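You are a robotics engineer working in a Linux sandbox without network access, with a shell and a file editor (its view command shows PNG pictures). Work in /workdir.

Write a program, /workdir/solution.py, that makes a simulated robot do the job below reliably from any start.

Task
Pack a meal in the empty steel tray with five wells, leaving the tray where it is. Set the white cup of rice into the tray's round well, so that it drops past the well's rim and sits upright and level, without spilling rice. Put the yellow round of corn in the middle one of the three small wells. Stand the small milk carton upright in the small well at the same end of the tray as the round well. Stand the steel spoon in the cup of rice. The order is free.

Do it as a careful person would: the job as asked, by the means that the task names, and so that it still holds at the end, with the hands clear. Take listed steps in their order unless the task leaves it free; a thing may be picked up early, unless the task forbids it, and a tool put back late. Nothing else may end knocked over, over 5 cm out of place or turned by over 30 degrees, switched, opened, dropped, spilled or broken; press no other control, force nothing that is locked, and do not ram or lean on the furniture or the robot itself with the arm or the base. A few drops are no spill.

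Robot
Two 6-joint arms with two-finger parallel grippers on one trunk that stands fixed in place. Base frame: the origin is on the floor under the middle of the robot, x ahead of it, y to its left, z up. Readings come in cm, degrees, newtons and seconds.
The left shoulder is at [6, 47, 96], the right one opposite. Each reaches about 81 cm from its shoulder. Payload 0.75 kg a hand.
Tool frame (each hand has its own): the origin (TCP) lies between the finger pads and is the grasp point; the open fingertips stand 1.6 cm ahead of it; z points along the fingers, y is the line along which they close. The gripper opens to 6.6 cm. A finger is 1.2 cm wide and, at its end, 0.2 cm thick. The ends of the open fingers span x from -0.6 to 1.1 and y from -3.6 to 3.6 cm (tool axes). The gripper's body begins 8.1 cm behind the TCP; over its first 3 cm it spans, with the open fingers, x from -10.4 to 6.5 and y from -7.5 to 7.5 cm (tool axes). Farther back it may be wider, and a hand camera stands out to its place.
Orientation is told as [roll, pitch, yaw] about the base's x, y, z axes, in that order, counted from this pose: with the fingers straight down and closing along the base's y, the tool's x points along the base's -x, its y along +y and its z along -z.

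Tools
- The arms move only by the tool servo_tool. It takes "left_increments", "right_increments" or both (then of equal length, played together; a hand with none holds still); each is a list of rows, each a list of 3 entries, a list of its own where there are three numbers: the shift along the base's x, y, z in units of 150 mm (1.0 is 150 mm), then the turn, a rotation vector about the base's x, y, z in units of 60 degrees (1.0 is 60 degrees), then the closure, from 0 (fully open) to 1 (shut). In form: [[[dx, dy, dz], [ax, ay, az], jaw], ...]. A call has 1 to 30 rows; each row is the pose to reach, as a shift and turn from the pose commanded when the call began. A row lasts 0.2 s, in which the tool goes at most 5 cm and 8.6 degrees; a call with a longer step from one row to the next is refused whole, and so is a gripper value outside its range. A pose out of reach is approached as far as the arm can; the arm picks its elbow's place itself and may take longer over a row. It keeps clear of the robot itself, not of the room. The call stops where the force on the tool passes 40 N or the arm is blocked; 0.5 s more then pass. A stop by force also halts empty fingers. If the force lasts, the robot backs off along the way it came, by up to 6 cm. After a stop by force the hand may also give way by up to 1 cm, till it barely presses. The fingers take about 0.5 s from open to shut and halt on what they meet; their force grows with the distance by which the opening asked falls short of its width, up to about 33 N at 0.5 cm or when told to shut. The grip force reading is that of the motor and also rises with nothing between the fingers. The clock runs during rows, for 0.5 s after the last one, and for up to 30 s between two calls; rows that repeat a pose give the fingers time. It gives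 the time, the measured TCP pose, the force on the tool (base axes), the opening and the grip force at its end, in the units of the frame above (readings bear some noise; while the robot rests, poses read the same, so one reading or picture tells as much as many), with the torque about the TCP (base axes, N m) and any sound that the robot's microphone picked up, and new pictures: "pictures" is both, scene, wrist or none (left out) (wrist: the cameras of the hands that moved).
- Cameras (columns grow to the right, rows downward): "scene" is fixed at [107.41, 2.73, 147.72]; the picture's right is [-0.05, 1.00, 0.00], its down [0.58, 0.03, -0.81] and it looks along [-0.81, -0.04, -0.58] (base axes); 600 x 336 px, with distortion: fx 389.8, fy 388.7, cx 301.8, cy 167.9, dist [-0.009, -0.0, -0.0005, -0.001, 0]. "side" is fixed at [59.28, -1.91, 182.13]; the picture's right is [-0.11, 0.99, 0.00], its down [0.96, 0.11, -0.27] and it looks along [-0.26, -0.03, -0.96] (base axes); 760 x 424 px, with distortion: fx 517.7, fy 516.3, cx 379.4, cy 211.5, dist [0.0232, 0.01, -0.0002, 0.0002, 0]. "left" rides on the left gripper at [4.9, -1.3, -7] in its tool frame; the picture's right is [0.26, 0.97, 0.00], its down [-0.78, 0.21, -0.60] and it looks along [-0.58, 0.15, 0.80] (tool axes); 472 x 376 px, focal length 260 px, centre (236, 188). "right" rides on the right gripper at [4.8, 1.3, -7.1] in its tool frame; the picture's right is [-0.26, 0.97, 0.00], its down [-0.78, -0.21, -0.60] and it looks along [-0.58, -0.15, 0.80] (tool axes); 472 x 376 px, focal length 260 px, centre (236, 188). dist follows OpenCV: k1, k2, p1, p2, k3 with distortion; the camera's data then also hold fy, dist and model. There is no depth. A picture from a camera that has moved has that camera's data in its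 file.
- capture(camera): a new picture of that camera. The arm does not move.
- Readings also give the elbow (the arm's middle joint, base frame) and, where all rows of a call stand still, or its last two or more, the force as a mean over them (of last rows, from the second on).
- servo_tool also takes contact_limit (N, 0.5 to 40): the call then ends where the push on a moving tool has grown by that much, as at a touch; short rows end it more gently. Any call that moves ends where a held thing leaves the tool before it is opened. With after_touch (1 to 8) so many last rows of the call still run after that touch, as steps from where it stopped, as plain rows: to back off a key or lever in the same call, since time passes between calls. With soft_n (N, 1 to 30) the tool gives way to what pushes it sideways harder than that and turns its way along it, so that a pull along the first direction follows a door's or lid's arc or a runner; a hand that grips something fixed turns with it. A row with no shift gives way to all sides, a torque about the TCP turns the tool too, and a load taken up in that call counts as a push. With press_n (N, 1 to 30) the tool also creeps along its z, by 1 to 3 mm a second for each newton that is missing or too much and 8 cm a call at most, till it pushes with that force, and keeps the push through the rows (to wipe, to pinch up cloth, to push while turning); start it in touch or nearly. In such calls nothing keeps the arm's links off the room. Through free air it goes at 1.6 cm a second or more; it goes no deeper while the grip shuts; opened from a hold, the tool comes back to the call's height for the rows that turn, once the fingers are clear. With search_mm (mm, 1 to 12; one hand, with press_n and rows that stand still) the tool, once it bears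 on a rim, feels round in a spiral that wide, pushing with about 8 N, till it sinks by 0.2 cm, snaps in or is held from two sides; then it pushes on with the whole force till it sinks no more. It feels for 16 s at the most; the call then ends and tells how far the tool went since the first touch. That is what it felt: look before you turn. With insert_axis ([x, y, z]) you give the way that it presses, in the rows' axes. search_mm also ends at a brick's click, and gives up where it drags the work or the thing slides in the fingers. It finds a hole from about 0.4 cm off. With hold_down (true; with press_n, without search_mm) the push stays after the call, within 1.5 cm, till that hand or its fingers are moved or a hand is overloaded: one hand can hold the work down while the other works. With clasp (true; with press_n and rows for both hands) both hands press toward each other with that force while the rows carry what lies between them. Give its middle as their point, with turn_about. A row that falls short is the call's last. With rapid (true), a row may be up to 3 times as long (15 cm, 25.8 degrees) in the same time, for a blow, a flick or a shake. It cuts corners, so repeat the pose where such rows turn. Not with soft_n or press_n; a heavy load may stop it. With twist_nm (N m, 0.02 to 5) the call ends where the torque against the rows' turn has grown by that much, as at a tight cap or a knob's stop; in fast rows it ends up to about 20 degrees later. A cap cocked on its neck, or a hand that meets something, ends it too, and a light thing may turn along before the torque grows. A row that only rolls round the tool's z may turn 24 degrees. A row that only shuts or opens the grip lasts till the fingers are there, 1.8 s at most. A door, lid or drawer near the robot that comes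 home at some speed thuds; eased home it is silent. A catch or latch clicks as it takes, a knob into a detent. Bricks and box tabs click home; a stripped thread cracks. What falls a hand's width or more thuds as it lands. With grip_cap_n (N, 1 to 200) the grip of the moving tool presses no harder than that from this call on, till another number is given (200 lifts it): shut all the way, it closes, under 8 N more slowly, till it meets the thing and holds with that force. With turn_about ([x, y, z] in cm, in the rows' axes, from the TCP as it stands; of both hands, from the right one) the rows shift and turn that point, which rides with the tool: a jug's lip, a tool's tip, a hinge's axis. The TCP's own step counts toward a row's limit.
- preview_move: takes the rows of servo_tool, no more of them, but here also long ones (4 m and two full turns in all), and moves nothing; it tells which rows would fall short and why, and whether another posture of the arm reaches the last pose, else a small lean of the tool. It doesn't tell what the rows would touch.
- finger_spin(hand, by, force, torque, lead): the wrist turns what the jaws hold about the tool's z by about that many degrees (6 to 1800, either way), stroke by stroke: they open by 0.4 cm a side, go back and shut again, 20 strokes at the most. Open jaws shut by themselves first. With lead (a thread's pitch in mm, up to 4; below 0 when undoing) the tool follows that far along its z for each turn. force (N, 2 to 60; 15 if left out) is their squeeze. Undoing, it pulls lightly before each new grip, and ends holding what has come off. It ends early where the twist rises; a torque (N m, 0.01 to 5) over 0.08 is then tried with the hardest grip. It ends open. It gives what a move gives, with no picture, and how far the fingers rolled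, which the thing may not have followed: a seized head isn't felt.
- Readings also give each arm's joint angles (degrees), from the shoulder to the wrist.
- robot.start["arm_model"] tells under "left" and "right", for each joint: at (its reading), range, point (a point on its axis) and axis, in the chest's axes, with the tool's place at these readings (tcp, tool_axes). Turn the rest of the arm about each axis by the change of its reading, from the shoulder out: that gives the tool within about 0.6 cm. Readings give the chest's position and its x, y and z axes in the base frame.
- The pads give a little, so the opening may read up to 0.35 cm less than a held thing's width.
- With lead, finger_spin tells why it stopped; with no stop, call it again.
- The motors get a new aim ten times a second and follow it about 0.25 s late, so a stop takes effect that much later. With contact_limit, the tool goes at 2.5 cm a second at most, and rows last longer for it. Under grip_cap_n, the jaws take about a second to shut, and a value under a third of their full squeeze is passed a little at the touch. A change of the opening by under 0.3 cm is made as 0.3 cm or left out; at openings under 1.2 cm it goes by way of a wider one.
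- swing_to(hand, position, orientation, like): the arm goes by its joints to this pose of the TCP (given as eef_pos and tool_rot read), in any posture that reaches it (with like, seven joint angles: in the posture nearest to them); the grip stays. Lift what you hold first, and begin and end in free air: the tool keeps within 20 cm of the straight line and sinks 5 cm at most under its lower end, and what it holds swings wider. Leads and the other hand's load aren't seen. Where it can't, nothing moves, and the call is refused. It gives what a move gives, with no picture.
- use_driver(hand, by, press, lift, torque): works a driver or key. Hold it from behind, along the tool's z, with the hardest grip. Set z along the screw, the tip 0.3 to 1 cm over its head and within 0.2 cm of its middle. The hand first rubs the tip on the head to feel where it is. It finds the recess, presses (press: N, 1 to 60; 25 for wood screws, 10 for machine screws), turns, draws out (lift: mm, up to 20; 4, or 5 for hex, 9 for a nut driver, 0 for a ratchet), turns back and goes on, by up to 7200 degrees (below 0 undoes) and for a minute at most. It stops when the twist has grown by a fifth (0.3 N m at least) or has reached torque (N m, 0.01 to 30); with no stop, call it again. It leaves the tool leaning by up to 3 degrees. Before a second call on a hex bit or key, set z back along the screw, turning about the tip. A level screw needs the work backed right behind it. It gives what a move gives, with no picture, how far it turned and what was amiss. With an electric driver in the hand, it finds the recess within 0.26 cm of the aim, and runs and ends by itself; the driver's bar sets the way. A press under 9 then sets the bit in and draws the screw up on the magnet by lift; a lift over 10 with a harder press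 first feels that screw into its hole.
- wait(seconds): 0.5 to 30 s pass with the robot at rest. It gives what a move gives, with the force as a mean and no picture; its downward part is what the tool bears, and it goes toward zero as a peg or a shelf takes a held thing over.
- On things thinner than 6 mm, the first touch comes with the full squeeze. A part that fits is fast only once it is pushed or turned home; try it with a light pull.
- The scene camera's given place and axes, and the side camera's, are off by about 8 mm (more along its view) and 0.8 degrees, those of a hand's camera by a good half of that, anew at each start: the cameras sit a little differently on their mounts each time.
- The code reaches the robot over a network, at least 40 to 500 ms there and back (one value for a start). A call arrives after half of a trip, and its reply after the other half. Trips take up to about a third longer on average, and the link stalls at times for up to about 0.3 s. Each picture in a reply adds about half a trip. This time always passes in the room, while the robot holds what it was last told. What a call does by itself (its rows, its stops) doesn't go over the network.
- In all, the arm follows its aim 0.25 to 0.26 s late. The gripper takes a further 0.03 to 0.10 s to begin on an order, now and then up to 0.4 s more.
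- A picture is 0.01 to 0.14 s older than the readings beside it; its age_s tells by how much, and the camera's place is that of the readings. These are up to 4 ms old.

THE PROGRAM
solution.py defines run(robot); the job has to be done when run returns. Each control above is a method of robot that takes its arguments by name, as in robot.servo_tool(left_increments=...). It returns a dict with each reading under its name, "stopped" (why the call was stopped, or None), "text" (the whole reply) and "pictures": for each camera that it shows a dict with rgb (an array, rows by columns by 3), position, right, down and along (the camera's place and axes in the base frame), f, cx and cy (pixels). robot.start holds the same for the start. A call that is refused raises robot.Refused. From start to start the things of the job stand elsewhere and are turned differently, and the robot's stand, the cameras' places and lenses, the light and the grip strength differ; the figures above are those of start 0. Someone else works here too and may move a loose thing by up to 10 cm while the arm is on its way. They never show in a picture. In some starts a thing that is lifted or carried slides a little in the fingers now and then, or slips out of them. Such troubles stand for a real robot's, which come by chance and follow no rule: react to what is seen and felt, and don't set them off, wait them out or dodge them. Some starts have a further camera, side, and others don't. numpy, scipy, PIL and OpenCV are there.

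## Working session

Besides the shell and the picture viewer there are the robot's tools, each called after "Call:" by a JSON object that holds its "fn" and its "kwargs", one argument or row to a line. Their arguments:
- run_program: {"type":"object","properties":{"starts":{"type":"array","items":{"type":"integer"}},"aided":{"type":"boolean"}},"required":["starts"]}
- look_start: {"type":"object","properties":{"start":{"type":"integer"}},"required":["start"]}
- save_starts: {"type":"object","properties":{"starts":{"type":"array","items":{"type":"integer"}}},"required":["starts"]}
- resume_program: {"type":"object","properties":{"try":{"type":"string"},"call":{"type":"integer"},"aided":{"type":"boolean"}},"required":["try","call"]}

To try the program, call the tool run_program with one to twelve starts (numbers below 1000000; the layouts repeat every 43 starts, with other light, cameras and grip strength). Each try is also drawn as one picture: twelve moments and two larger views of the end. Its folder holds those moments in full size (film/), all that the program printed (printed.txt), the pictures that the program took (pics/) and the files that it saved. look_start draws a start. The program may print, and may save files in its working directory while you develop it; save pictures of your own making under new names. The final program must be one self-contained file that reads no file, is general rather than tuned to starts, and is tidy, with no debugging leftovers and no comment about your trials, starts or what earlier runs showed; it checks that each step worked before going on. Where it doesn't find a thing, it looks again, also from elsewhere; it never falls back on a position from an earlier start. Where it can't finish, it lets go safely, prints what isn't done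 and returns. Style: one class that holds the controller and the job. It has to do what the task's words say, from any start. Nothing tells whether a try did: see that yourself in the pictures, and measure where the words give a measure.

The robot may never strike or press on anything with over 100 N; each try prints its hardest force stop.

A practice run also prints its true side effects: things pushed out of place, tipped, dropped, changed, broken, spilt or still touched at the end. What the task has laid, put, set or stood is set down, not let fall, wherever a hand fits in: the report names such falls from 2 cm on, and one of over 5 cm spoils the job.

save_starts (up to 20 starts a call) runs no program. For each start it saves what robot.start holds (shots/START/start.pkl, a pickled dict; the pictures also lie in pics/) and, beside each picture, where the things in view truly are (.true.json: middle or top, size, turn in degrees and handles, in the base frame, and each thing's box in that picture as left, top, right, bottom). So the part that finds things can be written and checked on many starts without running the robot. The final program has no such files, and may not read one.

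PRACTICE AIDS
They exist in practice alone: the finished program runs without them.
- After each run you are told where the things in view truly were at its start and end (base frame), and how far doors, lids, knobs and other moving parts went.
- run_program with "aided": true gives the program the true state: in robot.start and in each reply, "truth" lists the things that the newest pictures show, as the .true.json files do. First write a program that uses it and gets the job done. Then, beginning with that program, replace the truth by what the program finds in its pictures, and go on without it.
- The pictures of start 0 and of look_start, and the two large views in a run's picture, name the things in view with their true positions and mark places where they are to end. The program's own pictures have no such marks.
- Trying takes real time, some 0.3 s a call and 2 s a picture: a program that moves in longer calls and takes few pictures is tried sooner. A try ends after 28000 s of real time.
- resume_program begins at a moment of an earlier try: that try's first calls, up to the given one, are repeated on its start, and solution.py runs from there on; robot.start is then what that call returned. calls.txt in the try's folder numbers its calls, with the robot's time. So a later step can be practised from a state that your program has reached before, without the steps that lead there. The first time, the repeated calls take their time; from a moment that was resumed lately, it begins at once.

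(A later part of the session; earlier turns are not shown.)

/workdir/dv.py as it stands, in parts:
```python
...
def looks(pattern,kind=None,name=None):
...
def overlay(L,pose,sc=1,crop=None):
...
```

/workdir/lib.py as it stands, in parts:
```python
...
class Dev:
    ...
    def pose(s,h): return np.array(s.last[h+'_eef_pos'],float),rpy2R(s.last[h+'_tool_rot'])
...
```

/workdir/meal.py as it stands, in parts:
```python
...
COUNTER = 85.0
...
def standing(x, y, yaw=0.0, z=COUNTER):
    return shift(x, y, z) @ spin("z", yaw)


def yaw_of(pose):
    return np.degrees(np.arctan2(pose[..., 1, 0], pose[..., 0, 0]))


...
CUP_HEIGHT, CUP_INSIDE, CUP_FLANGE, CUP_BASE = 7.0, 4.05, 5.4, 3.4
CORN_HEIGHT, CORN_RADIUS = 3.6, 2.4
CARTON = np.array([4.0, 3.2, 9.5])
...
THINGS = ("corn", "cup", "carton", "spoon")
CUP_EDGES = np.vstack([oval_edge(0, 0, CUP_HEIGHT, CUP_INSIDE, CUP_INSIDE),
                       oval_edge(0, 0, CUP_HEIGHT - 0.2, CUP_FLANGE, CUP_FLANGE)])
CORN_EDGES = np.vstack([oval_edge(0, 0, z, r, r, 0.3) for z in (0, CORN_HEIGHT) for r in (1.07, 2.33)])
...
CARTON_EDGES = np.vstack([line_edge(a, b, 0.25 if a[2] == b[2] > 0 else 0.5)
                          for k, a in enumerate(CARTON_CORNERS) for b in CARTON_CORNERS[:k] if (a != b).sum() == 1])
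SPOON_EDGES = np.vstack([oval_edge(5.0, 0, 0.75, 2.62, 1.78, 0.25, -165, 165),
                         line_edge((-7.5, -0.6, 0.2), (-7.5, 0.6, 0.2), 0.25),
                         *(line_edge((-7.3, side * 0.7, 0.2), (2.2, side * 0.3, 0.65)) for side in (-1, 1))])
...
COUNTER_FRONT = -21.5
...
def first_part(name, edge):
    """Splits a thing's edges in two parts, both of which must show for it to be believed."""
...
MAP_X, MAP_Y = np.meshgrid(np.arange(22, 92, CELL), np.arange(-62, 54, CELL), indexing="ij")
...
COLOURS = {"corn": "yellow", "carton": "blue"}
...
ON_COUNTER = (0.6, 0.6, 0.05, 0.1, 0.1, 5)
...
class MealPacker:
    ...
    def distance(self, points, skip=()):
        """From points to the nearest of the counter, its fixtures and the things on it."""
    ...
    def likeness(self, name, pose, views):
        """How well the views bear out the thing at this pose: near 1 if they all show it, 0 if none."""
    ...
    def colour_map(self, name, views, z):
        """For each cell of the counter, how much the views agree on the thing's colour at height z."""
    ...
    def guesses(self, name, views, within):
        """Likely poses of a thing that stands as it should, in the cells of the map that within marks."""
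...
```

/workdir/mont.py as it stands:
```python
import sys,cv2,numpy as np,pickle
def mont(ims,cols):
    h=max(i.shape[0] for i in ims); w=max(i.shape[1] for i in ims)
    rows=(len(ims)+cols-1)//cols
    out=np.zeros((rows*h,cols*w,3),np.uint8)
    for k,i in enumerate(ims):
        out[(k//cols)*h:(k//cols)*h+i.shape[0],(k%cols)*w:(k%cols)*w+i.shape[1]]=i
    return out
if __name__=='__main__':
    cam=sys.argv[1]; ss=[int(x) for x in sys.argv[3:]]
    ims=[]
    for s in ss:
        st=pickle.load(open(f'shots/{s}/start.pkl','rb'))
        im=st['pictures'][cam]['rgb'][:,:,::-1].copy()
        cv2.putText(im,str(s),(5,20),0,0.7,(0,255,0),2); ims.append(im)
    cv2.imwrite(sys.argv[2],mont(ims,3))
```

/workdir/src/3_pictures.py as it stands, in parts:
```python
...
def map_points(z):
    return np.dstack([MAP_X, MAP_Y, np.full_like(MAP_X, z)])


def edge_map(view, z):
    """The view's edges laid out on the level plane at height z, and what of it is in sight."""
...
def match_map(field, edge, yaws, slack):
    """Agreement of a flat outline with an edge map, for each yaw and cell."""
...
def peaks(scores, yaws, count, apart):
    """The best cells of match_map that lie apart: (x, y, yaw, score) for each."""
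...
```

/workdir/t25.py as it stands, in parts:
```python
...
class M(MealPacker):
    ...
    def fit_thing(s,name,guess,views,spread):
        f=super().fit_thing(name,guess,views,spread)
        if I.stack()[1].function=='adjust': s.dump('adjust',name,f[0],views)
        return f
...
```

View /workdir/v/a.png

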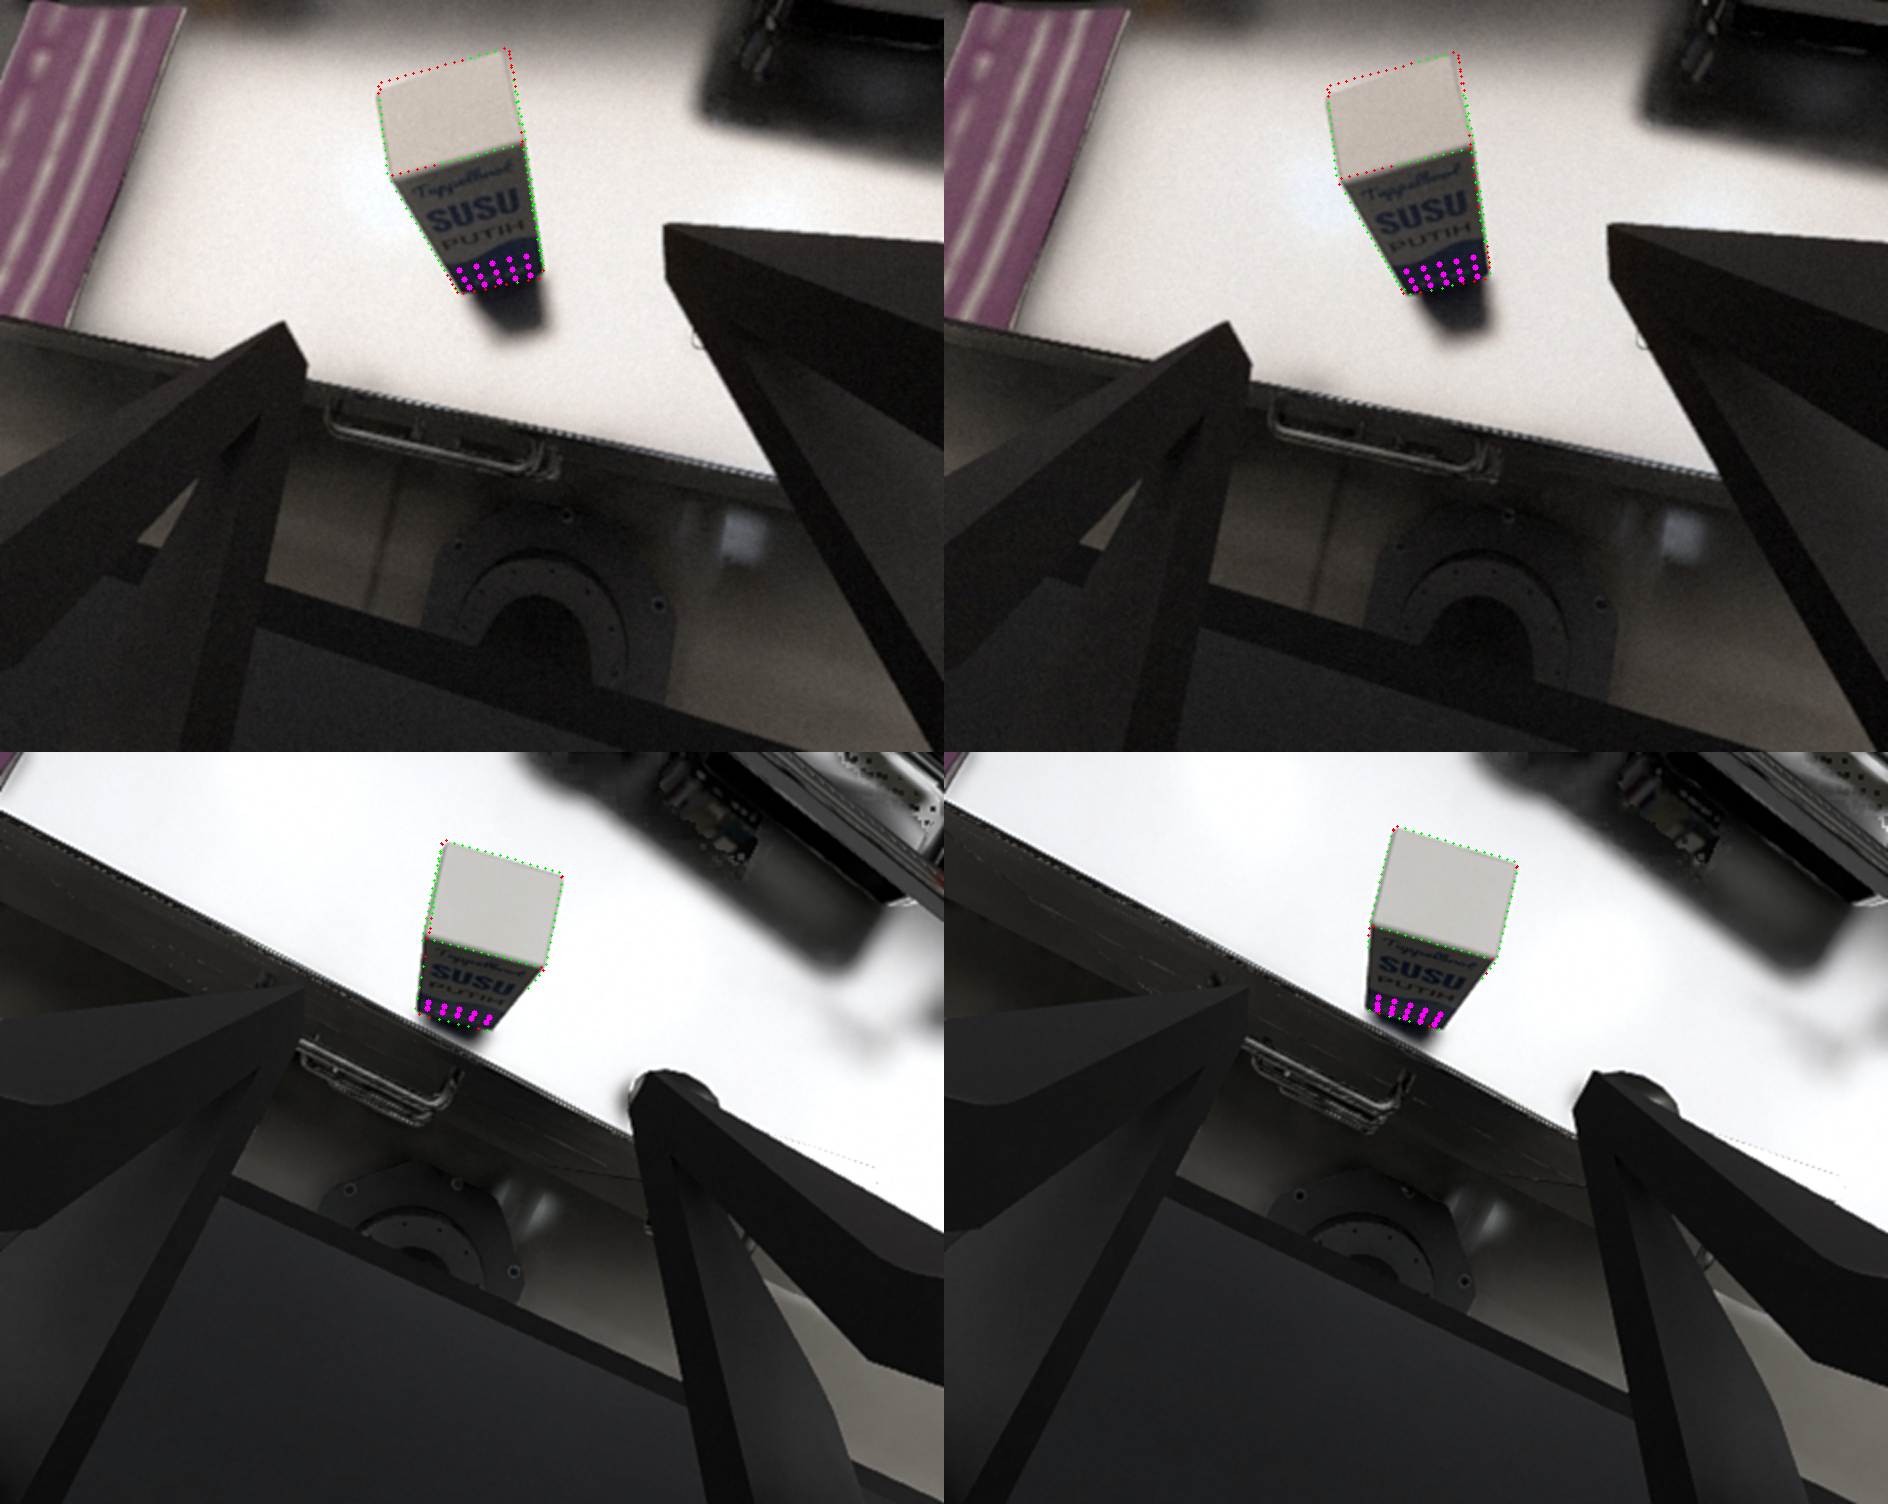

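```bash
cd /workdir && cat calls.py cap.py | head -50; python calls.py runs/016_start10 262 277 spoon; grep -n "plan\|believe" runs/016_start10/out.txt | head -30 | cut -c1-180
```

```text
import sys,pickle,numpy as np
np.set_printoptions(precision=2,suppress=True,linewidth=200)
log=pickle.load(open(sys.argv[1]+'/log.pkl','rb')); a,b=int(sys.argv[2]),int(sys.argv[3])
for k in range(a,min(b+1,len(log))):
    n,kw,r=log[k]
    if n=='capture':
        tr={t['name'][:8]:(t.get('centre'),t.get('yaw'),t.get('tilt')) for t in r.get('truth') or [] if len(sys.argv)>4 and sys.argv[4] in t['name'] and 'centre' in t}
        print(k,'capture',kw['camera'],tr); continue
    hs=[h for h in('left','right') if f'{h}_increments' in kw]
    for h in hs:
        rows=kw[f'{h}_increments']; e=rows[-1]
        print(k,h[0],len(rows),'cmd',np.array(e[0])*15,np.array(e[1])*60,round(e[2],2),'->',np.array(r[h+'_eef_pos']),np.array(r[h+'_tool_rot']),'F',np.array(r[h+'_force']),'w',r[h+'_grip_width'],r[h+'_grasp_force'],r['stopped'] or '',{k:v for k,v in r.items() if 'sound' in k} or '')
"""cap.py run out cols scale calls... : montage of the pictures of these calls"""
import sys,pickle,cv2
from mont import mont
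log=pickle.load(open(sys.argv[1]+'/log.pkl','rb')); out,cols,sc=sys.argv[2],int(sys.argv[3]),float(sys.argv[4]); ims=[]
for a in sys.argv[5:]:
    ks=range(int(a.split('-')[0]),int(a.split('-')[-1])+1)
    for k in ks:
        for n,p in log[k][2]['pictures'].items():
            im=cv2.imdecode(p['rgb'],1)[:,:,::-1].copy()
            if sc!=1: im=cv2.resize(im,None,fx=sc,fy=sc,interpolation=cv2.INTER_CUBIC if sc>1 else cv2.INTER_AREA)
            cv2.putText(im,f'{k} {n}',(5,15),0,0.5,(0,255,0),1); ims.append(im)
cv2.imwrite(out,mont(ims,cols))
262 capture right {'tasting ': ([35.1, -12.4, 85.2], -85.0, 3)}
263 r 16 cmd [  8.83   4.33 -10.4 ] [-9.34 27.33 76.88] 0.0 -> [34.73 -6.31 94.82] [ 8.  19.1 97.6] F [2.5 6.4 6.6] w 6.59 0.0  
264 capture right {'tasting ': ([35.1, -12.4, 85.2], -85.0, 3)}
265 r 3 cmd [0. 0. 0.] [0. 0. 0.] 0.35 -> [34.77 -6.34 94.67] [ 8.1 19.4 97.6] F [-5.4 -7.7  0.9] w 4.29 0.0  
266 r 7 cmd [ 0.7  -1.63 -4.25] [ 1.31 -1.72  1.45] 0.35 -> [35.35 -8.13 88.84] [ 7.5 19.6 98.9] F [14.3 22.7  1.4] w 4.29 0.2  
267 r 5 cmd [0.11 0.15 1.58] [ 1.47 -1.09 -0.13] 0.35 -> [35.47 -8.15 89.73] [ 7.  19.2 98.6] F [-1.5 -2.  -7.9] w 4.29 0.1  
268 capture right {'tasting ': ([35.1, -12.4, 85.2], -85.0, 3)}
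269 r 3 cmd [0. 0. 0.] [0. 0. 0.] 0.58 -> [35.53 -8.08 90.06] [ 6.6 18.9 98.5] F [ 9.4 13.9 -2.4] w 2.81 0.1  
270 r 5 cmd [-0.19 -0.48 -1.54] [ 0.65 -0.36 -0.47] 0.58 -> [35.36 -8.52 88.65] [ 6.1 18.4 98.2] F [14.8 24.6 -1.6] w 2.81 0.1  
271 r 2 cmd [-0.09 -0.64 -1.35] [ 0.07  0.02 -0.35] 0.58 -> [35.18 -8.88 88.06] [ 5.3 17.  97.9] F [12.2 20.4  2.9] w 2.81 0.0  
272 r 2 cmd [ 0.09 -0.29 -0.78] [-1.43  0.56 -0.31] 0.58 -> [35.23 -9.03 88.11] [ 5.3 17.3 97.7] F [-4.9 -2.   2.4] w 2.81 0.0  
273 r 2 cmd [ 0.04 -0.13 -0.83] [-1.13  0.6  -0.11] 0.58 -> [35.27 -9.06 88.11] [ 5.5 17.5 97.6] F [-11.9 -13.3   5.2] w 2.81 0.0  
274 r 22 cmd [0. 0. 0.] [0. 0. 0.] 0.58 -> [35.32 -8.99 88.03] [ 5.4 17.4 97.5] F [-5.2 -2.7  8. ] w 2.81 0.1  
275 r 3 cmd [0. 0. 0.] [0. 0. 0.] 1.0 -> [35.33 -8.98 87.99] [ 5.3 17.5 97.6] F [ -8.8 -10.5   6.1] w 0.0 3.5  
276 r 3 cmd [0. 0. 0.] [0. 0. 0.] 0.76 -> [35.33 -8.97 87.98] [ 5.3 17.5 97.6] F [-8.3 -6.9  6.5] w 1.59 0.0  
277 r 10 cmd [0. 0. 9.] [0. 0. 0.] 0.76 -> [35.42 -9.5  94.19] [ 7.8 20.7 97.7] F [-1.7 -2.2 -8.7] w 1.59 0.2  
1:[27 t63] believe corn [55.33 13.68 86.83] y0 t0 TRUE d[ 0.63 -0.02  0.03] y-76 t0 0.52
2:[27 t63] believe cup [ 39.03 -36.92  88.67] y0 t0 TRUE d[ 0.93 -0.02  0.17] y154 t0 0.67
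3:[27 t63] believe carton [37.29  4.04 89.82] y114 t0 TRUE d[ 0.59 -0.06  0.12] y-66 t0 0.51
4:[27 t63] believe spoon [ 35.88 -12.25  85.4 ] y-85 t0 TRUE d[0.78 0.15 0.2 ] y-85 t3 0.49
5:[27 t63] plan corn left m0.94 pick[55.08 14.12 88.77] t15 put[41.37 -2.5  88.74] t15 e0 RELAY
7:[30 t88] believe corn [55.51 13.54 87.  ] y0 t0 TRUE d[ 0.81 -0.16  0.2 ] y-76 t0 0.58
9:[33 t92] believe corn [55.57 13.58 87.09] y0 t0 TRUE d[ 0.87 -0.12  0.29] y-76 t0 0.57
14:[47 t110] put plan corn left m0.82 pick[41.41 -2.46 96.08] t17 put[41.34 -2.78 88.54] t18 e0 RELAY
16:[60 t131] believe corn [41.44 -3.21 87.06] y-10 t0 TRUE d[ 0.54 -0.01  0.26] y-86 t0 0.55
17:[60 t131] plan corn right m1.00 pick[41.49 -3.1  88.77] t15 put[ 60.46 -21.38  89.41] t15 e0.6 
19:[63 t142] believe corn [41.74 -3.27 86.86] y-10 t0 TRUE d[ 0.84 -0.07  0.06] y-86 t0 0.54
21:[66 t147] believe corn [41.8  -3.24 86.75] y-10 t0 TRUE d[ 0.9  -0.04 -0.05] y-86 t0 0.58
26:[81 t167] put plan corn right m1.00 pick[ 59.91 -21.46  96.56] t14 put[ 60.24 -21.47  89.63] t14 e1.2 
28:[93 t189] believe corn [ 60.61 -21.24  87.13] y-39 t0 TRUE d[0.91 0.26 0.03] y-114 t0 0.58
29:[93 t189] plan cup right m0.32 pick[ 34.98 -34.92  92.03] t45 put[ 66.83 -10.26  92.16] t45 e0 
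31:[96 t203] believe cup [ 38.7  -37.11  88.68] y0 t0 TRUE d[ 0.6  -0.21  0.18] y154 t0 0.67
33:[99 t208] believe cup [ 38.69 -37.04  88.61] y0 t0 TRUE d[ 0.59 -0.14  0.11] y154 t0 0.72
38:[111 t226] put plan cup right m1.00 pick[ 65.33 -10.67  97.98] t45 put[ 66.08 -10.5   91.9 ] t45 e0 
40:[126 t253] believe corn [ 60.49 -21.35  87.18] y-39 t0 TRUE d[0.79 0.15 0.08] y-113 t0 0.58
41:[126 t253] believe cup [ 69.99 -12.91  88.85] y-9 t0 TRUE d[ 0.79  0.19 -0.05] y142 t0 0.50
42:[126 t253] plan carton right m1.00 pick[36.57  3.72 93.29] t50 put[ 68.63 -22.88  93.53] t50 e0 
46:[139 t285] believe carton [37.23  4.3  89.98] y114 t0 TRUE d[0.53 0.2  0.28] y-66 t0 0.51
47:[139 t285] plan carton right m1.00 pick[36.49  4.   93.46] t50 put[ 68.72 -22.84  93.53] t50 e0 
51:[153 t318] believe carton [37.19  4.3  89.95] y114 t0 TRUE d[0.49 0.2  0.25] y-66 t0 0.51
52:[153 t318] plan carton right m1.00 pick[36.47  3.99 93.43] t50 put[ 68.76 -22.81  93.53] t50 e0 
56:[167 t351] believe carton [37.2   4.29 89.97] y114 t0 TRUE d[0.5  0.19 0.27] y-66 t0 0.51
57:[167 t351] plan carton right m1.00 pick[36.49  3.98 93.45] t50 put[ 68.78 -22.8   93.53] t50 e0 
61:[181 t385] believe carton [37.22  4.28 89.95] y114 t0 TRUE d[0.52 0.18 0.25] y-66 t0 0.50
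62:[181 t385] plan carton right m1.00 pick[36.51  3.98 93.44] t50 put[ 68.81 -22.79  93.53] t50 e0 
66:[195 t418] believe carton [37.23  4.26 89.98] y114 t0 TRUE d[0.53 0.16 0.28] y-66 t0 0.51
```

```bash
cd /workdir && ls runs/016_start10 runs/016_start10/film; python cap.py runs/016_start10 v/a.png 2 2 264 268
```

```text
runs/016_start10:
calls.txt
film
film.png
log.pkl
out.txt
pics
printed.txt
solution.py

runs/016_start10/film:
00_0s.png
01_40s.png
02_105s.png
03_139s.png
04_202s.png
05_254s.png
06_364s.png
07_468s.png
08_565s.png
09_652s.png
10_766s.png
11_831s.png
```

View /workdir/v/a.png

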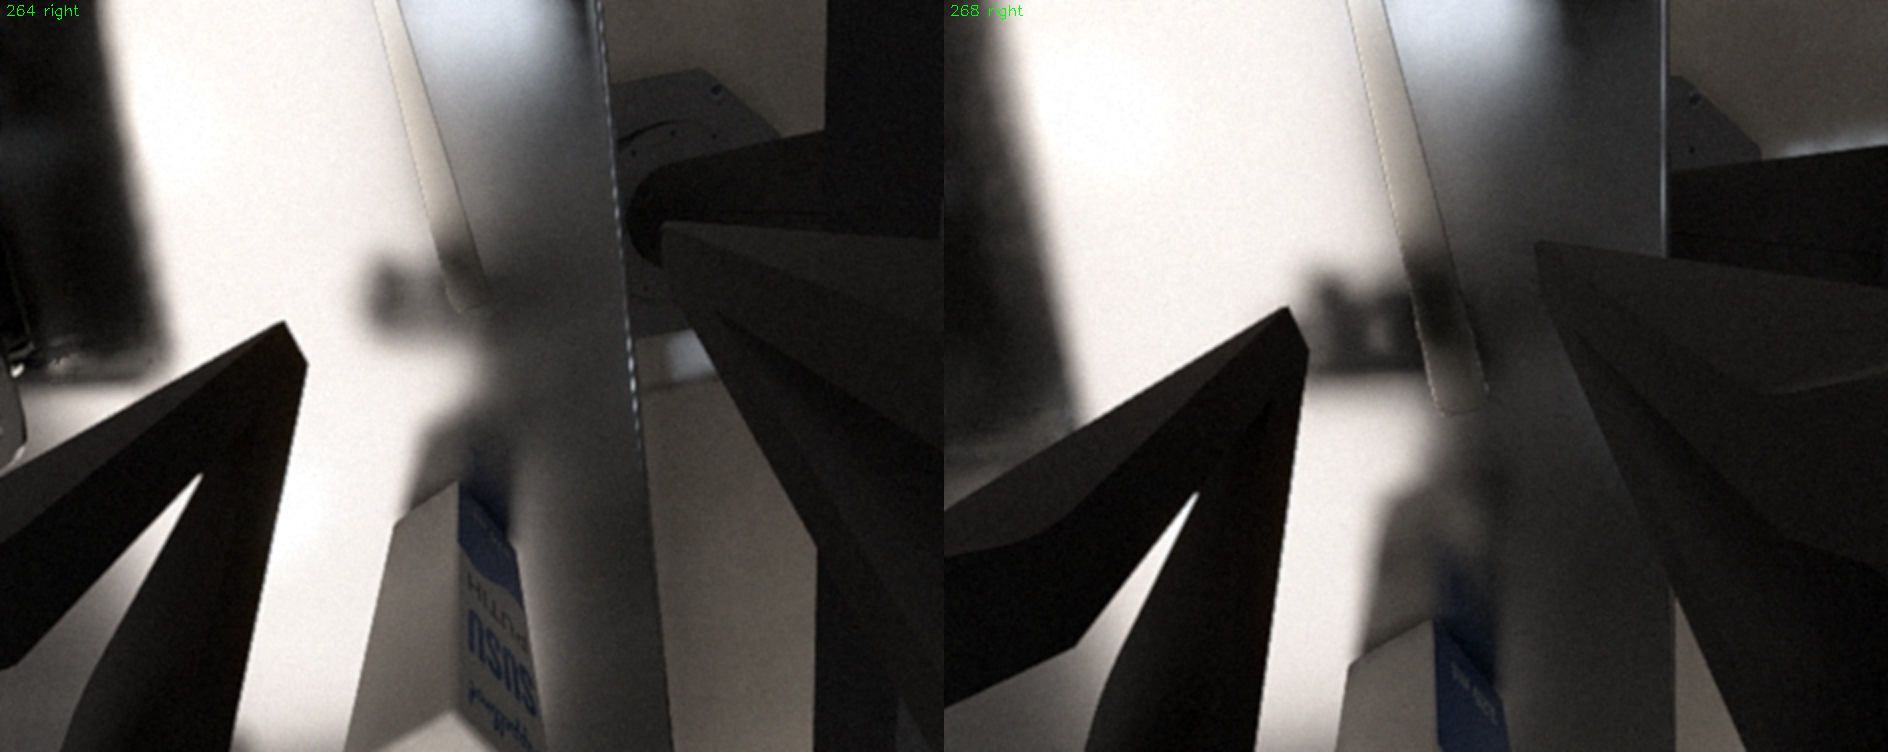

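```bash
cd /workdir && grep -h "at grip spoon" runs/01[4-6]*/out.txt | head -40; grep -h "plan spoon [lr]" runs/01[4-6]*/out.txt | grep -v "put plan" | cut -c1-110| head -40
```

```text
[147 t314] at grip spoon [ 0.13  0.46  0.38  0.68 -0.45  0.4 ]
[129 t242] at grip spoon [ 0.09  0.23  0.11  0.47 -0.2   0.32]
[291 t492] at grip spoon [ 0.2   0.21  0.22  0.6  -0.49  0.01]
[164 t338] at grip spoon [-0.1   0.11  0.45  0.1   0.18  0.15]
[237 t564] at grip spoon [ 0.05 -0.02  0.2   0.94 -0.68 -0.02]
[130 t268] at grip spoon [ 0.06 -0.01 -0.    0.84 -1.02  0.04]
[134 t322] at grip spoon [ 0.31  0.33  0.26  0.49 -0.68  0.01]
[135 t277] at grip spoon [ 0.31  0.28  0.08  0.58 -0.45  0.02]
[129 t263] at grip spoon [ 0.11  0.14  0.14  1.48 -0.5   0.35]
[153 t320] at grip spoon [ 0.02  0.06  0.09  1.3  -0.77  0.32]
[166 t335] at grip spoon [ 0.12 -0.05 -0.06  0.2  -0.35 -0.2 ]
[163 t357] at grip spoon [ 0.03 -0.05  0.05 -0.23  0.    0.19]
[163 t328] at grip spoon [ 0.11  0.16  0.32  0.54 -0.56 -0.1 ]
[228 t500] at grip spoon [ 0.18  0.19  0.63  1.41 -0.71 -0.19]
[251 t554] at grip spoon [ 0.23 -0.04  1.33  0.91 -0.82 -0.28]
[274 t607] at grip spoon [ 0.05  0.17  1.45  1.03 -0.52 -0.12]
[297 t660] at grip spoon [ 0.11  0.13  1.45  0.62 -0.4   0.09]
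[320 t713] at grip spoon [ 0.21 -0.1   1.42  0.62 -0.38 -0.16]
[343 t766] at grip spoon [-0.05  0.1   1.4   1.02 -0.26  0.34]
[366 t819] at grip spoon [ 0.2  -0.    1.45  0.74 -0.57 -0.2 ]
[140 t270] at grip spoon [ 0.01  0.02 -0.12  0.27 -0.07 -0.09]
[194 t356] at grip spoon [ 0.4   0.23  0.34  0.4  -0.64 -0.4 ]
[172 t413] at grip spoon [ 0.3   0.21  0.27  0.38 -0.57 -0.24]
[244 t480] at grip spoon [ 0.3   0.23  0.42  0.29 -0.2  -0.05]
[138 t252] at grip spoon [ 0.31 -0.3   0.34 -0.56 -0.39  0.14]
[174 t299] at grip spoon [-0.03  0.04  0.17  0.36 -0.06  0.15]
[135 t284] plan spoon right m1.00 pick[31.95 -6.05 86.38] t30 put[34.93  2.84 98.26] t80 e0.0 
[118 t218] plan spoon right m1.00 pick[ 36.91 -16.75  86.7 ] t30 put[ 50.15 -13.83  98.27] t40 e0.0 
[282 t470] plan spoon right m1.00 pick[38.35 -4.83 86.69] t30 put[ 62.04 -11.59  96.12] t80 e0.0 
[154 t318] plan spoon right m1.00 pick[ 33.48 -14.33  86.56] t15 put[ 58.62 -19.16  97.07] t55 e0.0 
[227 t537] plan spoon right m0.38 pick[35.3  -7.02 86.57] t15 put[ 63.37 -11.94  97.88] t95 e0.0 
[119 t238] plan spoon right m1.00 pick[ 40.68 -14.87  86.72] t15 put[44.94 -4.5  97.88] t55 e0.0 
[120 t282] plan spoon right m1.00 pick[37.68 -5.71 86.73] t30 put[40.85  1.31 97.53] t80 e0.0 
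[123 t246] plan spoon right m1.00 pick[ 33.41 -19.93  86.68] t15 put[53.63 -6.59 96.47] t55 e0.0 
[118 t231] plan spoon right m1.00 pick[31.25 -4.5  86.73] t15 put[46.24 -1.53 96.47] t55 e0.0 
[141 t288] plan spoon right m1.00 pick[31.25 -4.74 86.71] t15 put[46.24 -1.53 96.47] t55 e0.0 
[154 t306] plan spoon right m1.00 pick[36.71 -6.66 86.49] t0 put[ 61.26 -18.51  96.04] t70 e0.0 
[150 t322] plan spoon left m1.00 pick[32.07 -0.04 86.58] t0 put[54.09  6.6  96.04] t70 e0.0 
[150 t294] plan spoon right m1.00 pick[38.36 -5.49 86.33] t30 put[ 61.94 -11.64  96.85] t80 e0.0 
[215 t469] plan spoon right m0.43 pick[35.42 -7.01 86.58] t15 put[ 63.44 -11.75  97.88] t95 e0.0 
[239 t520] plan spoon right m0.32 pick[35.6  -8.54 86.49] t17 put[ 63.94 -11.84  96.47] t95 e0.0 
[262 t574] plan spoon right m0.32 pick[35.62 -8.53 86.45] t17 put[ 63.94 -11.84  96.47] t95 e0.0 
[285 t628] plan spoon right m0.32 pick[35.65 -8.5  86.43] t17 put[ 63.94 -11.84  96.47] t95 e0.0 
[308 t680] plan spoon right m0.32 pick[35.64 -8.48 86.42] t17 put[ 63.94 -11.84  96.47] t95 e0.0 
[331 t733] plan spoon right m0.32 pick[35.64 -8.47 86.43] t17 put[ 63.94 -11.84  96.47] t95 e0.0 
[354 t786] plan spoon right m0.29 pick[35.65 -8.45 86.42] t17 put[ 63.94 -11.84  96.47] t95 e0.0 
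[130 t241] plan spoon right m1.00 pick[ 36.39 -20.02  86.73] t15 put[ 54.18 -10.51  96.47] t55 e0.0 
[183 t332] plan spoon right m1.00 pick[ 33.76 -24.33  86.37] t30 put[56.62 -6.49 96.85] t80 e0.0 
[179 t361] plan spoon left m1.00 pick[38.03 28.59 86.27] t30 put[42.75 -6.52 96.85] t80 e0.0 
[161 t380] plan spoon right m1.00 pick[33.49 -6.92 86.35] t30 put[49.2  12.77 96.85] t80 e0.0 
[234 t455] plan spoon right m1.00 pick[31.63 -1.38 86.38] t30 put[57.28  3.04 98.26] t80 e0.0 
[126 t226] plan spoon left m1.00 pick[31.22  8.06 86.32] t30 put[56.17  3.53 96.85] t80 e0.0 
[163 t276] plan spoon right m1.00 pick[ 38.73 -12.13  86.47] t15 put[48.35 -4.97 96.47] t95 e0.0 
```

```bash
cd /workdir && cat > t32.py <<'E'
from dv import *
import sys
for n,L in enumerate(looks('016_start18','search','spoon')):
    m=L.m; t=L.truth; T=standing(t['centre'][0]+0.5,t['centre'][1],t['yaw'])
    f=m.fit_thing('spoon',T,L.views,ON_COUNTER)
    print(L.k,len(L.views),'true fit',f[0][:3,3],yaw_of(f[0]),f[1],'found',L.pose[:3,3],m.likeness('spoon',L.pose,L.views), m.station)
    if n==0:
        print([(g[:2,3],round(yaw_of(g))) for g in m.guesses('spoon',L.views,True)])
        ims=overlay(L,f[0],2); cv2.imwrite('v/a.png',mont(ims+overlay(L,L.pose,2),5))
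E
python t32.py
```

```text
28 12 true fit [ 32.47 -11.43  85.04] -92.85058978248921 0.4939887768158863 found [42.18 28.12 84.96] 0.368322098842987 [ 53. -35.  85.]
[(array([42.25, 28.25]), -8), (array([37.25, 28.25]), -172), (array([37.5 , 36.75]), -172), (array([42., 31.]), -4), (array([39.75, 28.  ]), -8)]
53 12 true fit [ 32.38 -11.45  85.05] -92.8230689187713 0.506892151571008 found [42.09 28.08 84.96] 0.36991527279276454 [ 53. -36.  85.]
190 4 true fit [ 32.6  -11.66  84.99] -103.95143148622257 0.32281750355836664 found [42.43 28.14 84.69] 0.3316979926707157 [ 53. -36.  85.]
192 5 true fit [ 32.97 -11.57  85.03] -99.01265115044741 0.32569293833428226 found [42.4  28.15 84.65] 0.32851637127643535 [ 53. -36.  85.]
194 6 true fit [ 32.97 -11.57  85.03] -99.01265115044741 0.32569293833428226 found [42.44 28.15 84.67] 0.3218015652416746 [ 53. -36.  85.]
220 12 true fit [ 32.57 -11.25  85.  ] -93.22554043078638 0.5046340715385667 found [42.06 28.2  84.95] 0.3576569855757994 [ 53. -36.  85.]
```

View /workdir/v/a.png

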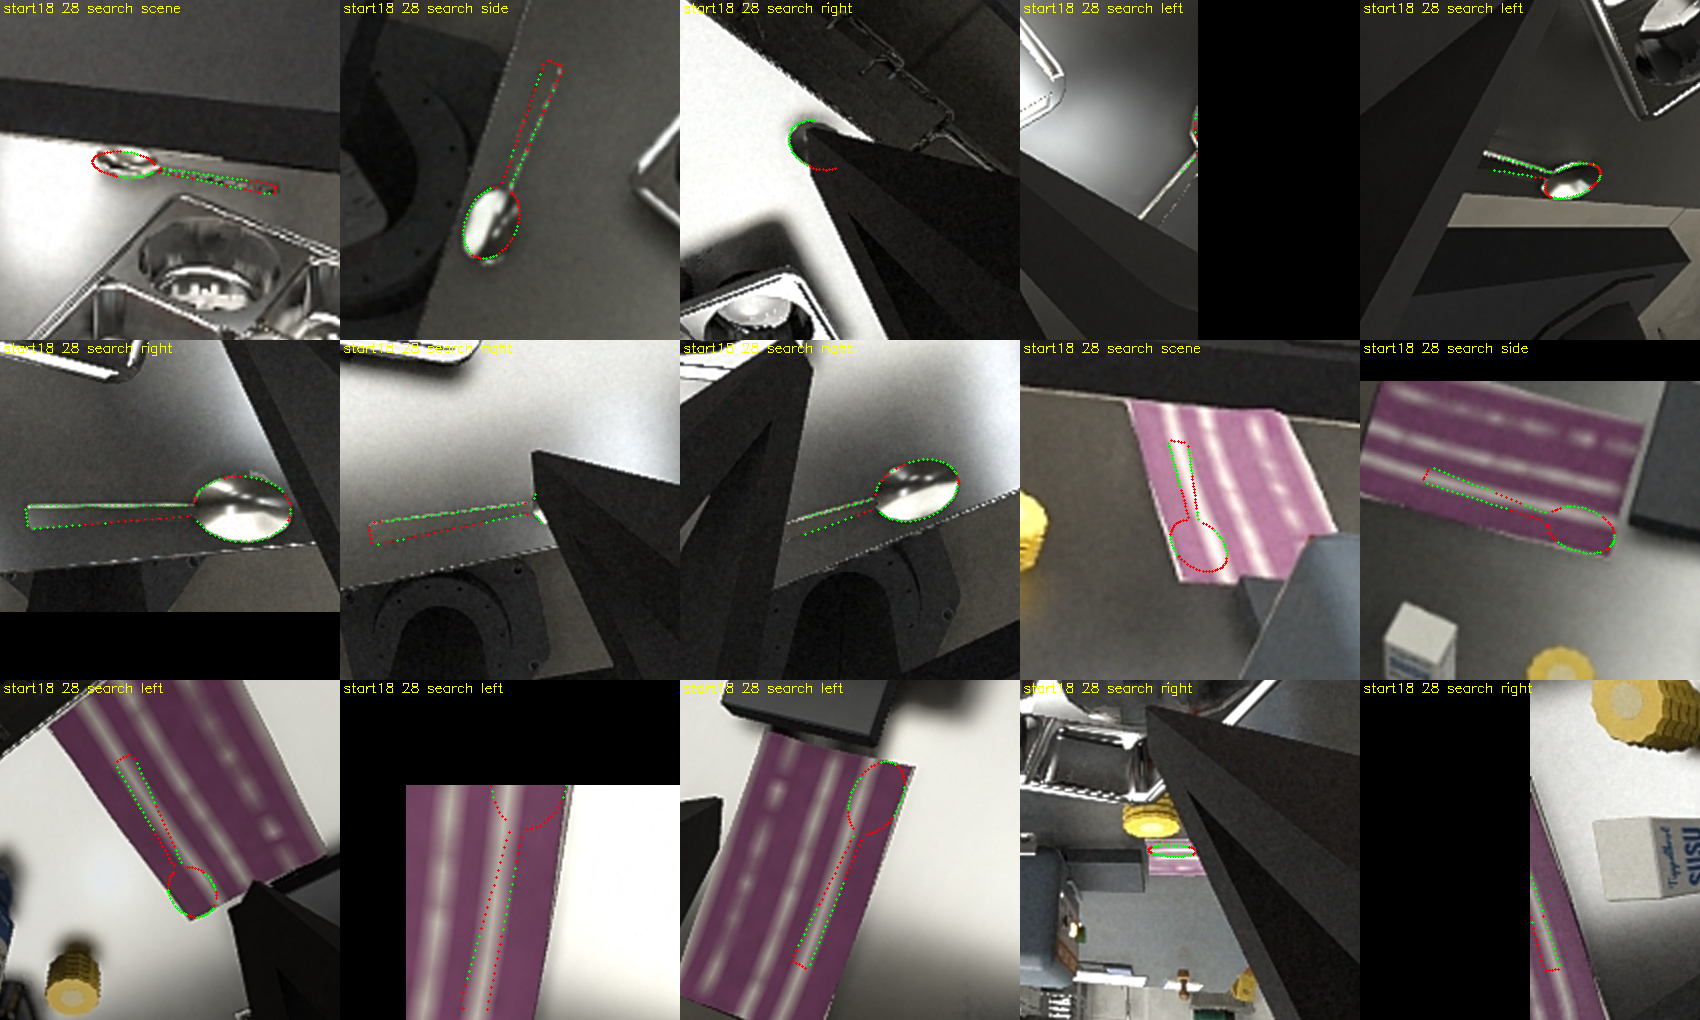

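```bash
cd /workdir && ls /tmp/looks; ls runs | sed 's/_start/ /' | awk '{a[$1]=a[$1]" "$2} END{for(k in a) print k,a[k]}' | sort; cat > t33.py <<'E'
from dv import *
import sys
def scores(m,name,views):
    height, edge, yaws = {"cup": (CUP_HEIGHT, CUP_EDGES, [0]),
                          "corn": (CORN_HEIGHT, CORN_EDGES, [0]),
                          "carton": (CARTON[2], CARTON_EDGES[CARTON_EDGES[:, 2] == CARTON[2]], range(0, 180, 10)),
                          "spoon": (0.55, SPOON_EDGES, range(0, 360, 4))}[name]
    maps = [edge_map(view, COUNTER + height) for view in views]
    field = sum(edges for edges, _ in maps) / (sum(free for _, free in maps) + 1)[..., None]
    part = first_part(name, edge)
    first, second = (match_map(field, edges, yaws, 0.2) for edges in (edge[part], edge[~part]))
    sc = (first + second + 2 * np.minimum(first, second)) / 4
    if name in COLOURS: sc += m.colour_map(name, views, 2.0)
    free = (m.distance(map_points(COUNTER + 1), THINGS) > 0.5) & (MAP_X > m.station[0] + COUNTER_FRONT - 1)
    sc[:, ~free] = -1
    return sc,yaws
for L in looks('*','search'):
    if L.k>40: continue
    o=''
    for vs in (L.views,[v for v in L.views if v.name!='side']):
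        sc,yaws=scores(L.m,L.name,vs); P=peaks(sc,yaws,30,2.5); t=L.truth['centre']
        r=[i for i,p in enumerate(P) if np.hypot(p[0]-t[0]-.5,p[1]-t[1])<1.8]
        others=[p for i,p in enumerate(P) if np.hypot(p[0]-t[0],p[1]-t[1])>6]
        o+=f' | rank {r[:1]} {P[r[0]][3] if r else 0:.2f} other {others[0][3]:.2f} at {others[0][0]:.0f},{others[0][1]:.0f}'
    print(L.name,L.run,o)
E
python t33.py | sort
```

```text
015_start10.pkl
015_start11.pkl
015_start12.pkl
015_start13.pkl
015_start14.pkl
015_start15.pkl
015_start3.pkl
015_start6.pkl
016_start10.pkl
016_start16.pkl
016_start17.pkl
016_start18.pkl
016_start19.pkl
016_start20.pkl
016_start21.pkl
016_start22.pkl
003  0
004  1 11 9
005  11
006  11
007  9
008  9
009  0 10 11 2 3 5
010  0 2
011  1 3 4 5 6 7 8 9
012  8
013  8
014  1 10 3 4 6 8
015  10 11 12 13 14 15 3 6
016  10 16 17 18 19 20 21 22
carton 015_start10  | rank [0] 0.45 other 0.17 at 55,-32 | rank [0] 0.46 other 0.18 at 55,-32
carton 015_start11  | rank [0] 0.68 other 0.16 at 88,-14 | rank [0] 0.68 other 0.16 at 88,-14
carton 015_start12  | rank [0] 0.59 other 0.14 at 56,-51 | rank [0] 0.58 other 0.13 at 41,12
carton 015_start13  | rank [0] 0.48 other 0.15 at 42,22 | rank [0] 0.52 other 0.17 at 42,22
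carton 015_start14  | rank [0] 0.71 other 0.25 at 74,-52 | rank [0] 0.69 other 0.25 at 74,-52
carton 015_start15  | rank [0] 0.72 other 0.12 at 44,-2 | rank [0] 0.72 other 0.14 at 44,-2
carton 015_start3  | rank [0] 0.55 other 0.15 at 53,-33 | rank [0] 0.46 other 0.17 at 54,-33
carton 015_start6  | rank [0] 0.47 other 0.14 at 54,30 | rank [0] 0.56 other 0.13 at 54,31
carton 016_start10  | rank [0] 0.51 other 0.16 at 39,-37 | rank [0] 0.55 other 0.16 at 39,-37
carton 016_start16  | rank [0] 0.64 other 0.15 at 31,-50 | rank [0] 0.66 other 0.15 at 31,-50
carton 016_start17  | rank [0] 0.56 other 0.15 at 35,5 | rank [0] 0.61 other 0.16 at 87,-18
carton 016_start18  | rank [0] 0.61 other 0.15 at 45,33 | rank [0] 0.57 other 0.15 at 45,33
carton 016_start19  | rank [0] 0.59 other 0.13 at 39,30 | rank [0] 0.55 other 0.16 at 36,26
carton 016_start20  | rank [0] 0.61 other 0.15 at 88,-39 | rank [0] 0.68 other 0.12 at 77,27
carton 016_start21  | rank [0] 0.67 other 0.20 at 75,-54 | rank [0] 0.65 other 0.16 at 44,1
carton 016_start22  | rank [0] 0.57 other 0.12 at 46,-36 | rank [0] 0.55 other 0.15 at 51,-58
corn 015_start10  | rank [0] 1.31 other 0.15 at 58,-23 | rank [0] 1.29 other 0.15 at 51,8
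corn 015_start11  | rank [0] 1.35 other 0.22 at 56,3 | rank [0] 1.33 other 0.22 at 56,3
corn 015_start12  | rank [0] 1.24 other 0.17 at 63,8 | rank [0] 1.24 other 0.18 at 54,12
corn 015_start13  | rank [0] 1.39 other 0.20 at 58,4 | rank [0] 1.38 other 0.20 at 76,-58
corn 015_start14  | rank [0] 1.38 other 0.18 at 54,6 | rank [0] 1.36 other 0.22 at 49,23
corn 015_start15  | rank [0] 1.15 other 0.17 at 49,7 | rank [0] 1.10 other 0.20 at 49,7
corn 015_start3  | rank [0] 1.33 other 0.17 at 34,16 | rank [0] 1.27 other 0.17 at 68,53
corn 015_start6  | rank [0] 1.26 other 0.18 at 51,21 | rank [0] 1.32 other 0.18 at 55,18
corn 016_start10  | rank [0] 1.34 other 0.15 at 49,-21 | rank [0] 1.33 other 0.14 at 49,-21
corn 016_start16  | rank [0] 1.23 other 0.18 at 56,-2 | rank [0] 1.18 other 0.17 at 56,-2
corn 016_start17  | rank [0] 1.22 other 0.19 at 60,-16 | rank [0] 1.20 other 0.19 at 43,11
corn 016_start18  | rank [0] 1.37 other 0.15 at 58,-5 | rank [0] 1.34 other 0.15 at 58,-4
corn 016_start19  | rank [0] 1.37 other 0.20 at 61,4 | rank [0] 1.31 other 0.19 at 61,4
corn 016_start20  | rank [0] 1.29 other 0.19 at 58,-7 | rank [0] 1.31 other 0.25 at 42,23
corn 016_start21  | rank [0] 1.32 other 0.18 at 39,-32 | rank [0] 1.30 other 0.18 at 44,1
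corn 016_start22  | rank [0] 1.41 other 0.19 at 62,-17 | rank [0] 1.42 other 0.18 at 62,-17
cup 015_start10  | rank [0] 0.48 other 0.18 at 68,-14 | rank [0] 0.48 other 0.14 at 68,-14
cup 015_start11  | rank [0] 0.55 other 0.23 at 40,-4 | rank [0] 0.52 other 0.20 at 40,-4
cup 015_start12  | rank [0] 0.56 other 0.20 at 47,0 | rank [0] 0.55 other 0.19 at 46,0
cup 015_start13  | rank [0] 0.57 other 0.21 at 48,-5 | rank [0] 0.53 other 0.17 at 48,-5
cup 015_start14  | rank [0] 0.54 other 0.19 at 46,-4 | rank [0] 0.51 other 0.16 at 46,-4
cup 015_start15  | rank [0] 0.44 other 0.17 at 59,-22 | rank [0] 0.37 other 0.13 at 59,-21
cup 015_start3  | rank [0] 0.53 other 0.16 at 53,10 | rank [0] 0.45 other 0.16 at 63,-4
cup 015_start6  | rank [0] 0.51 other 0.20 at 64,14 | rank [0] 0.52 other 0.17 at 64,15
cup 016_start10  | rank [0] 0.49 other 0.19 at 68,-14 | rank [0] 0.49 other 0.15 at 68,-14
cup 016_start16  | rank [0] 0.54 other 0.19 at 49,-10 | rank [0] 0.48 other 0.14 at 57,-41
cup 016_start17  | rank [0] 0.51 other 0.20 at 60,-8 | rank [0] 0.49 other 0.19 at 60,-8
cup 016_start18  | rank [0] 0.52 other 0.18 at 48,-8 | rank [0] 0.49 other 0.17 at 48,-8
cup 016_start19  | rank [0] 0.59 other 0.15 at 54,15 | rank [0] 0.55 other 0.15 at 60,4
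cup 016_start20  | rank [0] 0.56 other 0.14 at 62,4 | rank [0] 0.55 other 0.13 at 58,-7
cup 016_start21  | rank [0] 0.49 other 0.18 at 42,14 | rank [0] 0.40 other 0.17 at 42,14
cup 016_start22  | rank [0] 0.49 other 0.17 at 52,-6 | rank [0] 0.48 other 0.15 at 61,-23
spoon 015_start10  | rank [2] 0.25 other 0.28 at 57,-8 | rank [2] 0.23 other 0.26 at 57,-8
spoon 015_start11  | rank [0] 0.35 other 0.34 at 42,28 | rank [1] 0.32 other 0.35 at 42,28
spoon 015_start12  | rank [1] 0.27 other 0.27 at 42,33 | rank [2] 0.24 other 0.26 at 42,33
spoon 015_start13  | rank [4] 0.28 other 0.35 at 42,30 | rank [9] 0.24 other 0.35 at 37,29
spoon 015_start14  | rank [0] 0.32 other 0.31 at 42,39 | rank [0] 0.31 other 0.29 at 42,39
spoon 015_start15  | rank [2] 0.29 other 0.33 at 48,23 | rank [0] 0.30 other 0.30 at 48,24
spoon 015_start3  | rank [1] 0.35 other 0.37 at 42,28 | rank [1] 0.34 other 0.36 at 42,28
spoon 015_start6  | rank [1] 0.26 other 0.29 at 75,4 | rank [1] 0.28 other 0.28 at 75,4
spoon 016_start10  | rank [0] 0.30 other 0.28 at 37,30 | rank [0] 0.29 other 0.26 at 56,-7
spoon 016_start16  | rank [1] 0.34 other 0.37 at 42,24 | rank [1] 0.32 other 0.35 at 42,24
spoon 016_start17  | rank [3] 0.26 other 0.32 at 42,24 | rank [4] 0.26 other 0.30 at 42,24
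spoon 016_start18  | rank [12] 0.23 other 0.36 at 42,28 | rank [13] 0.23 other 0.33 at 42,28
spoon 016_start19  | rank [0] 0.36 other 0.35 at 42,39 | rank [1] 0.33 other 0.35 at 42,39
spoon 016_start20  | rank [0] 0.34 other 0.31 at 42,38 | rank [0] 0.32 other 0.31 at 42,39
spoon 016_start21  | rank [1] 0.29 other 0.31 at 42,34 | rank [1] 0.28 other 0.31 at 42,34
spoon 016_start22  | rank [3] 0.34 other 0.40 at 47,28 | rank [4] 0.32 other 0.38 at 47,28
```

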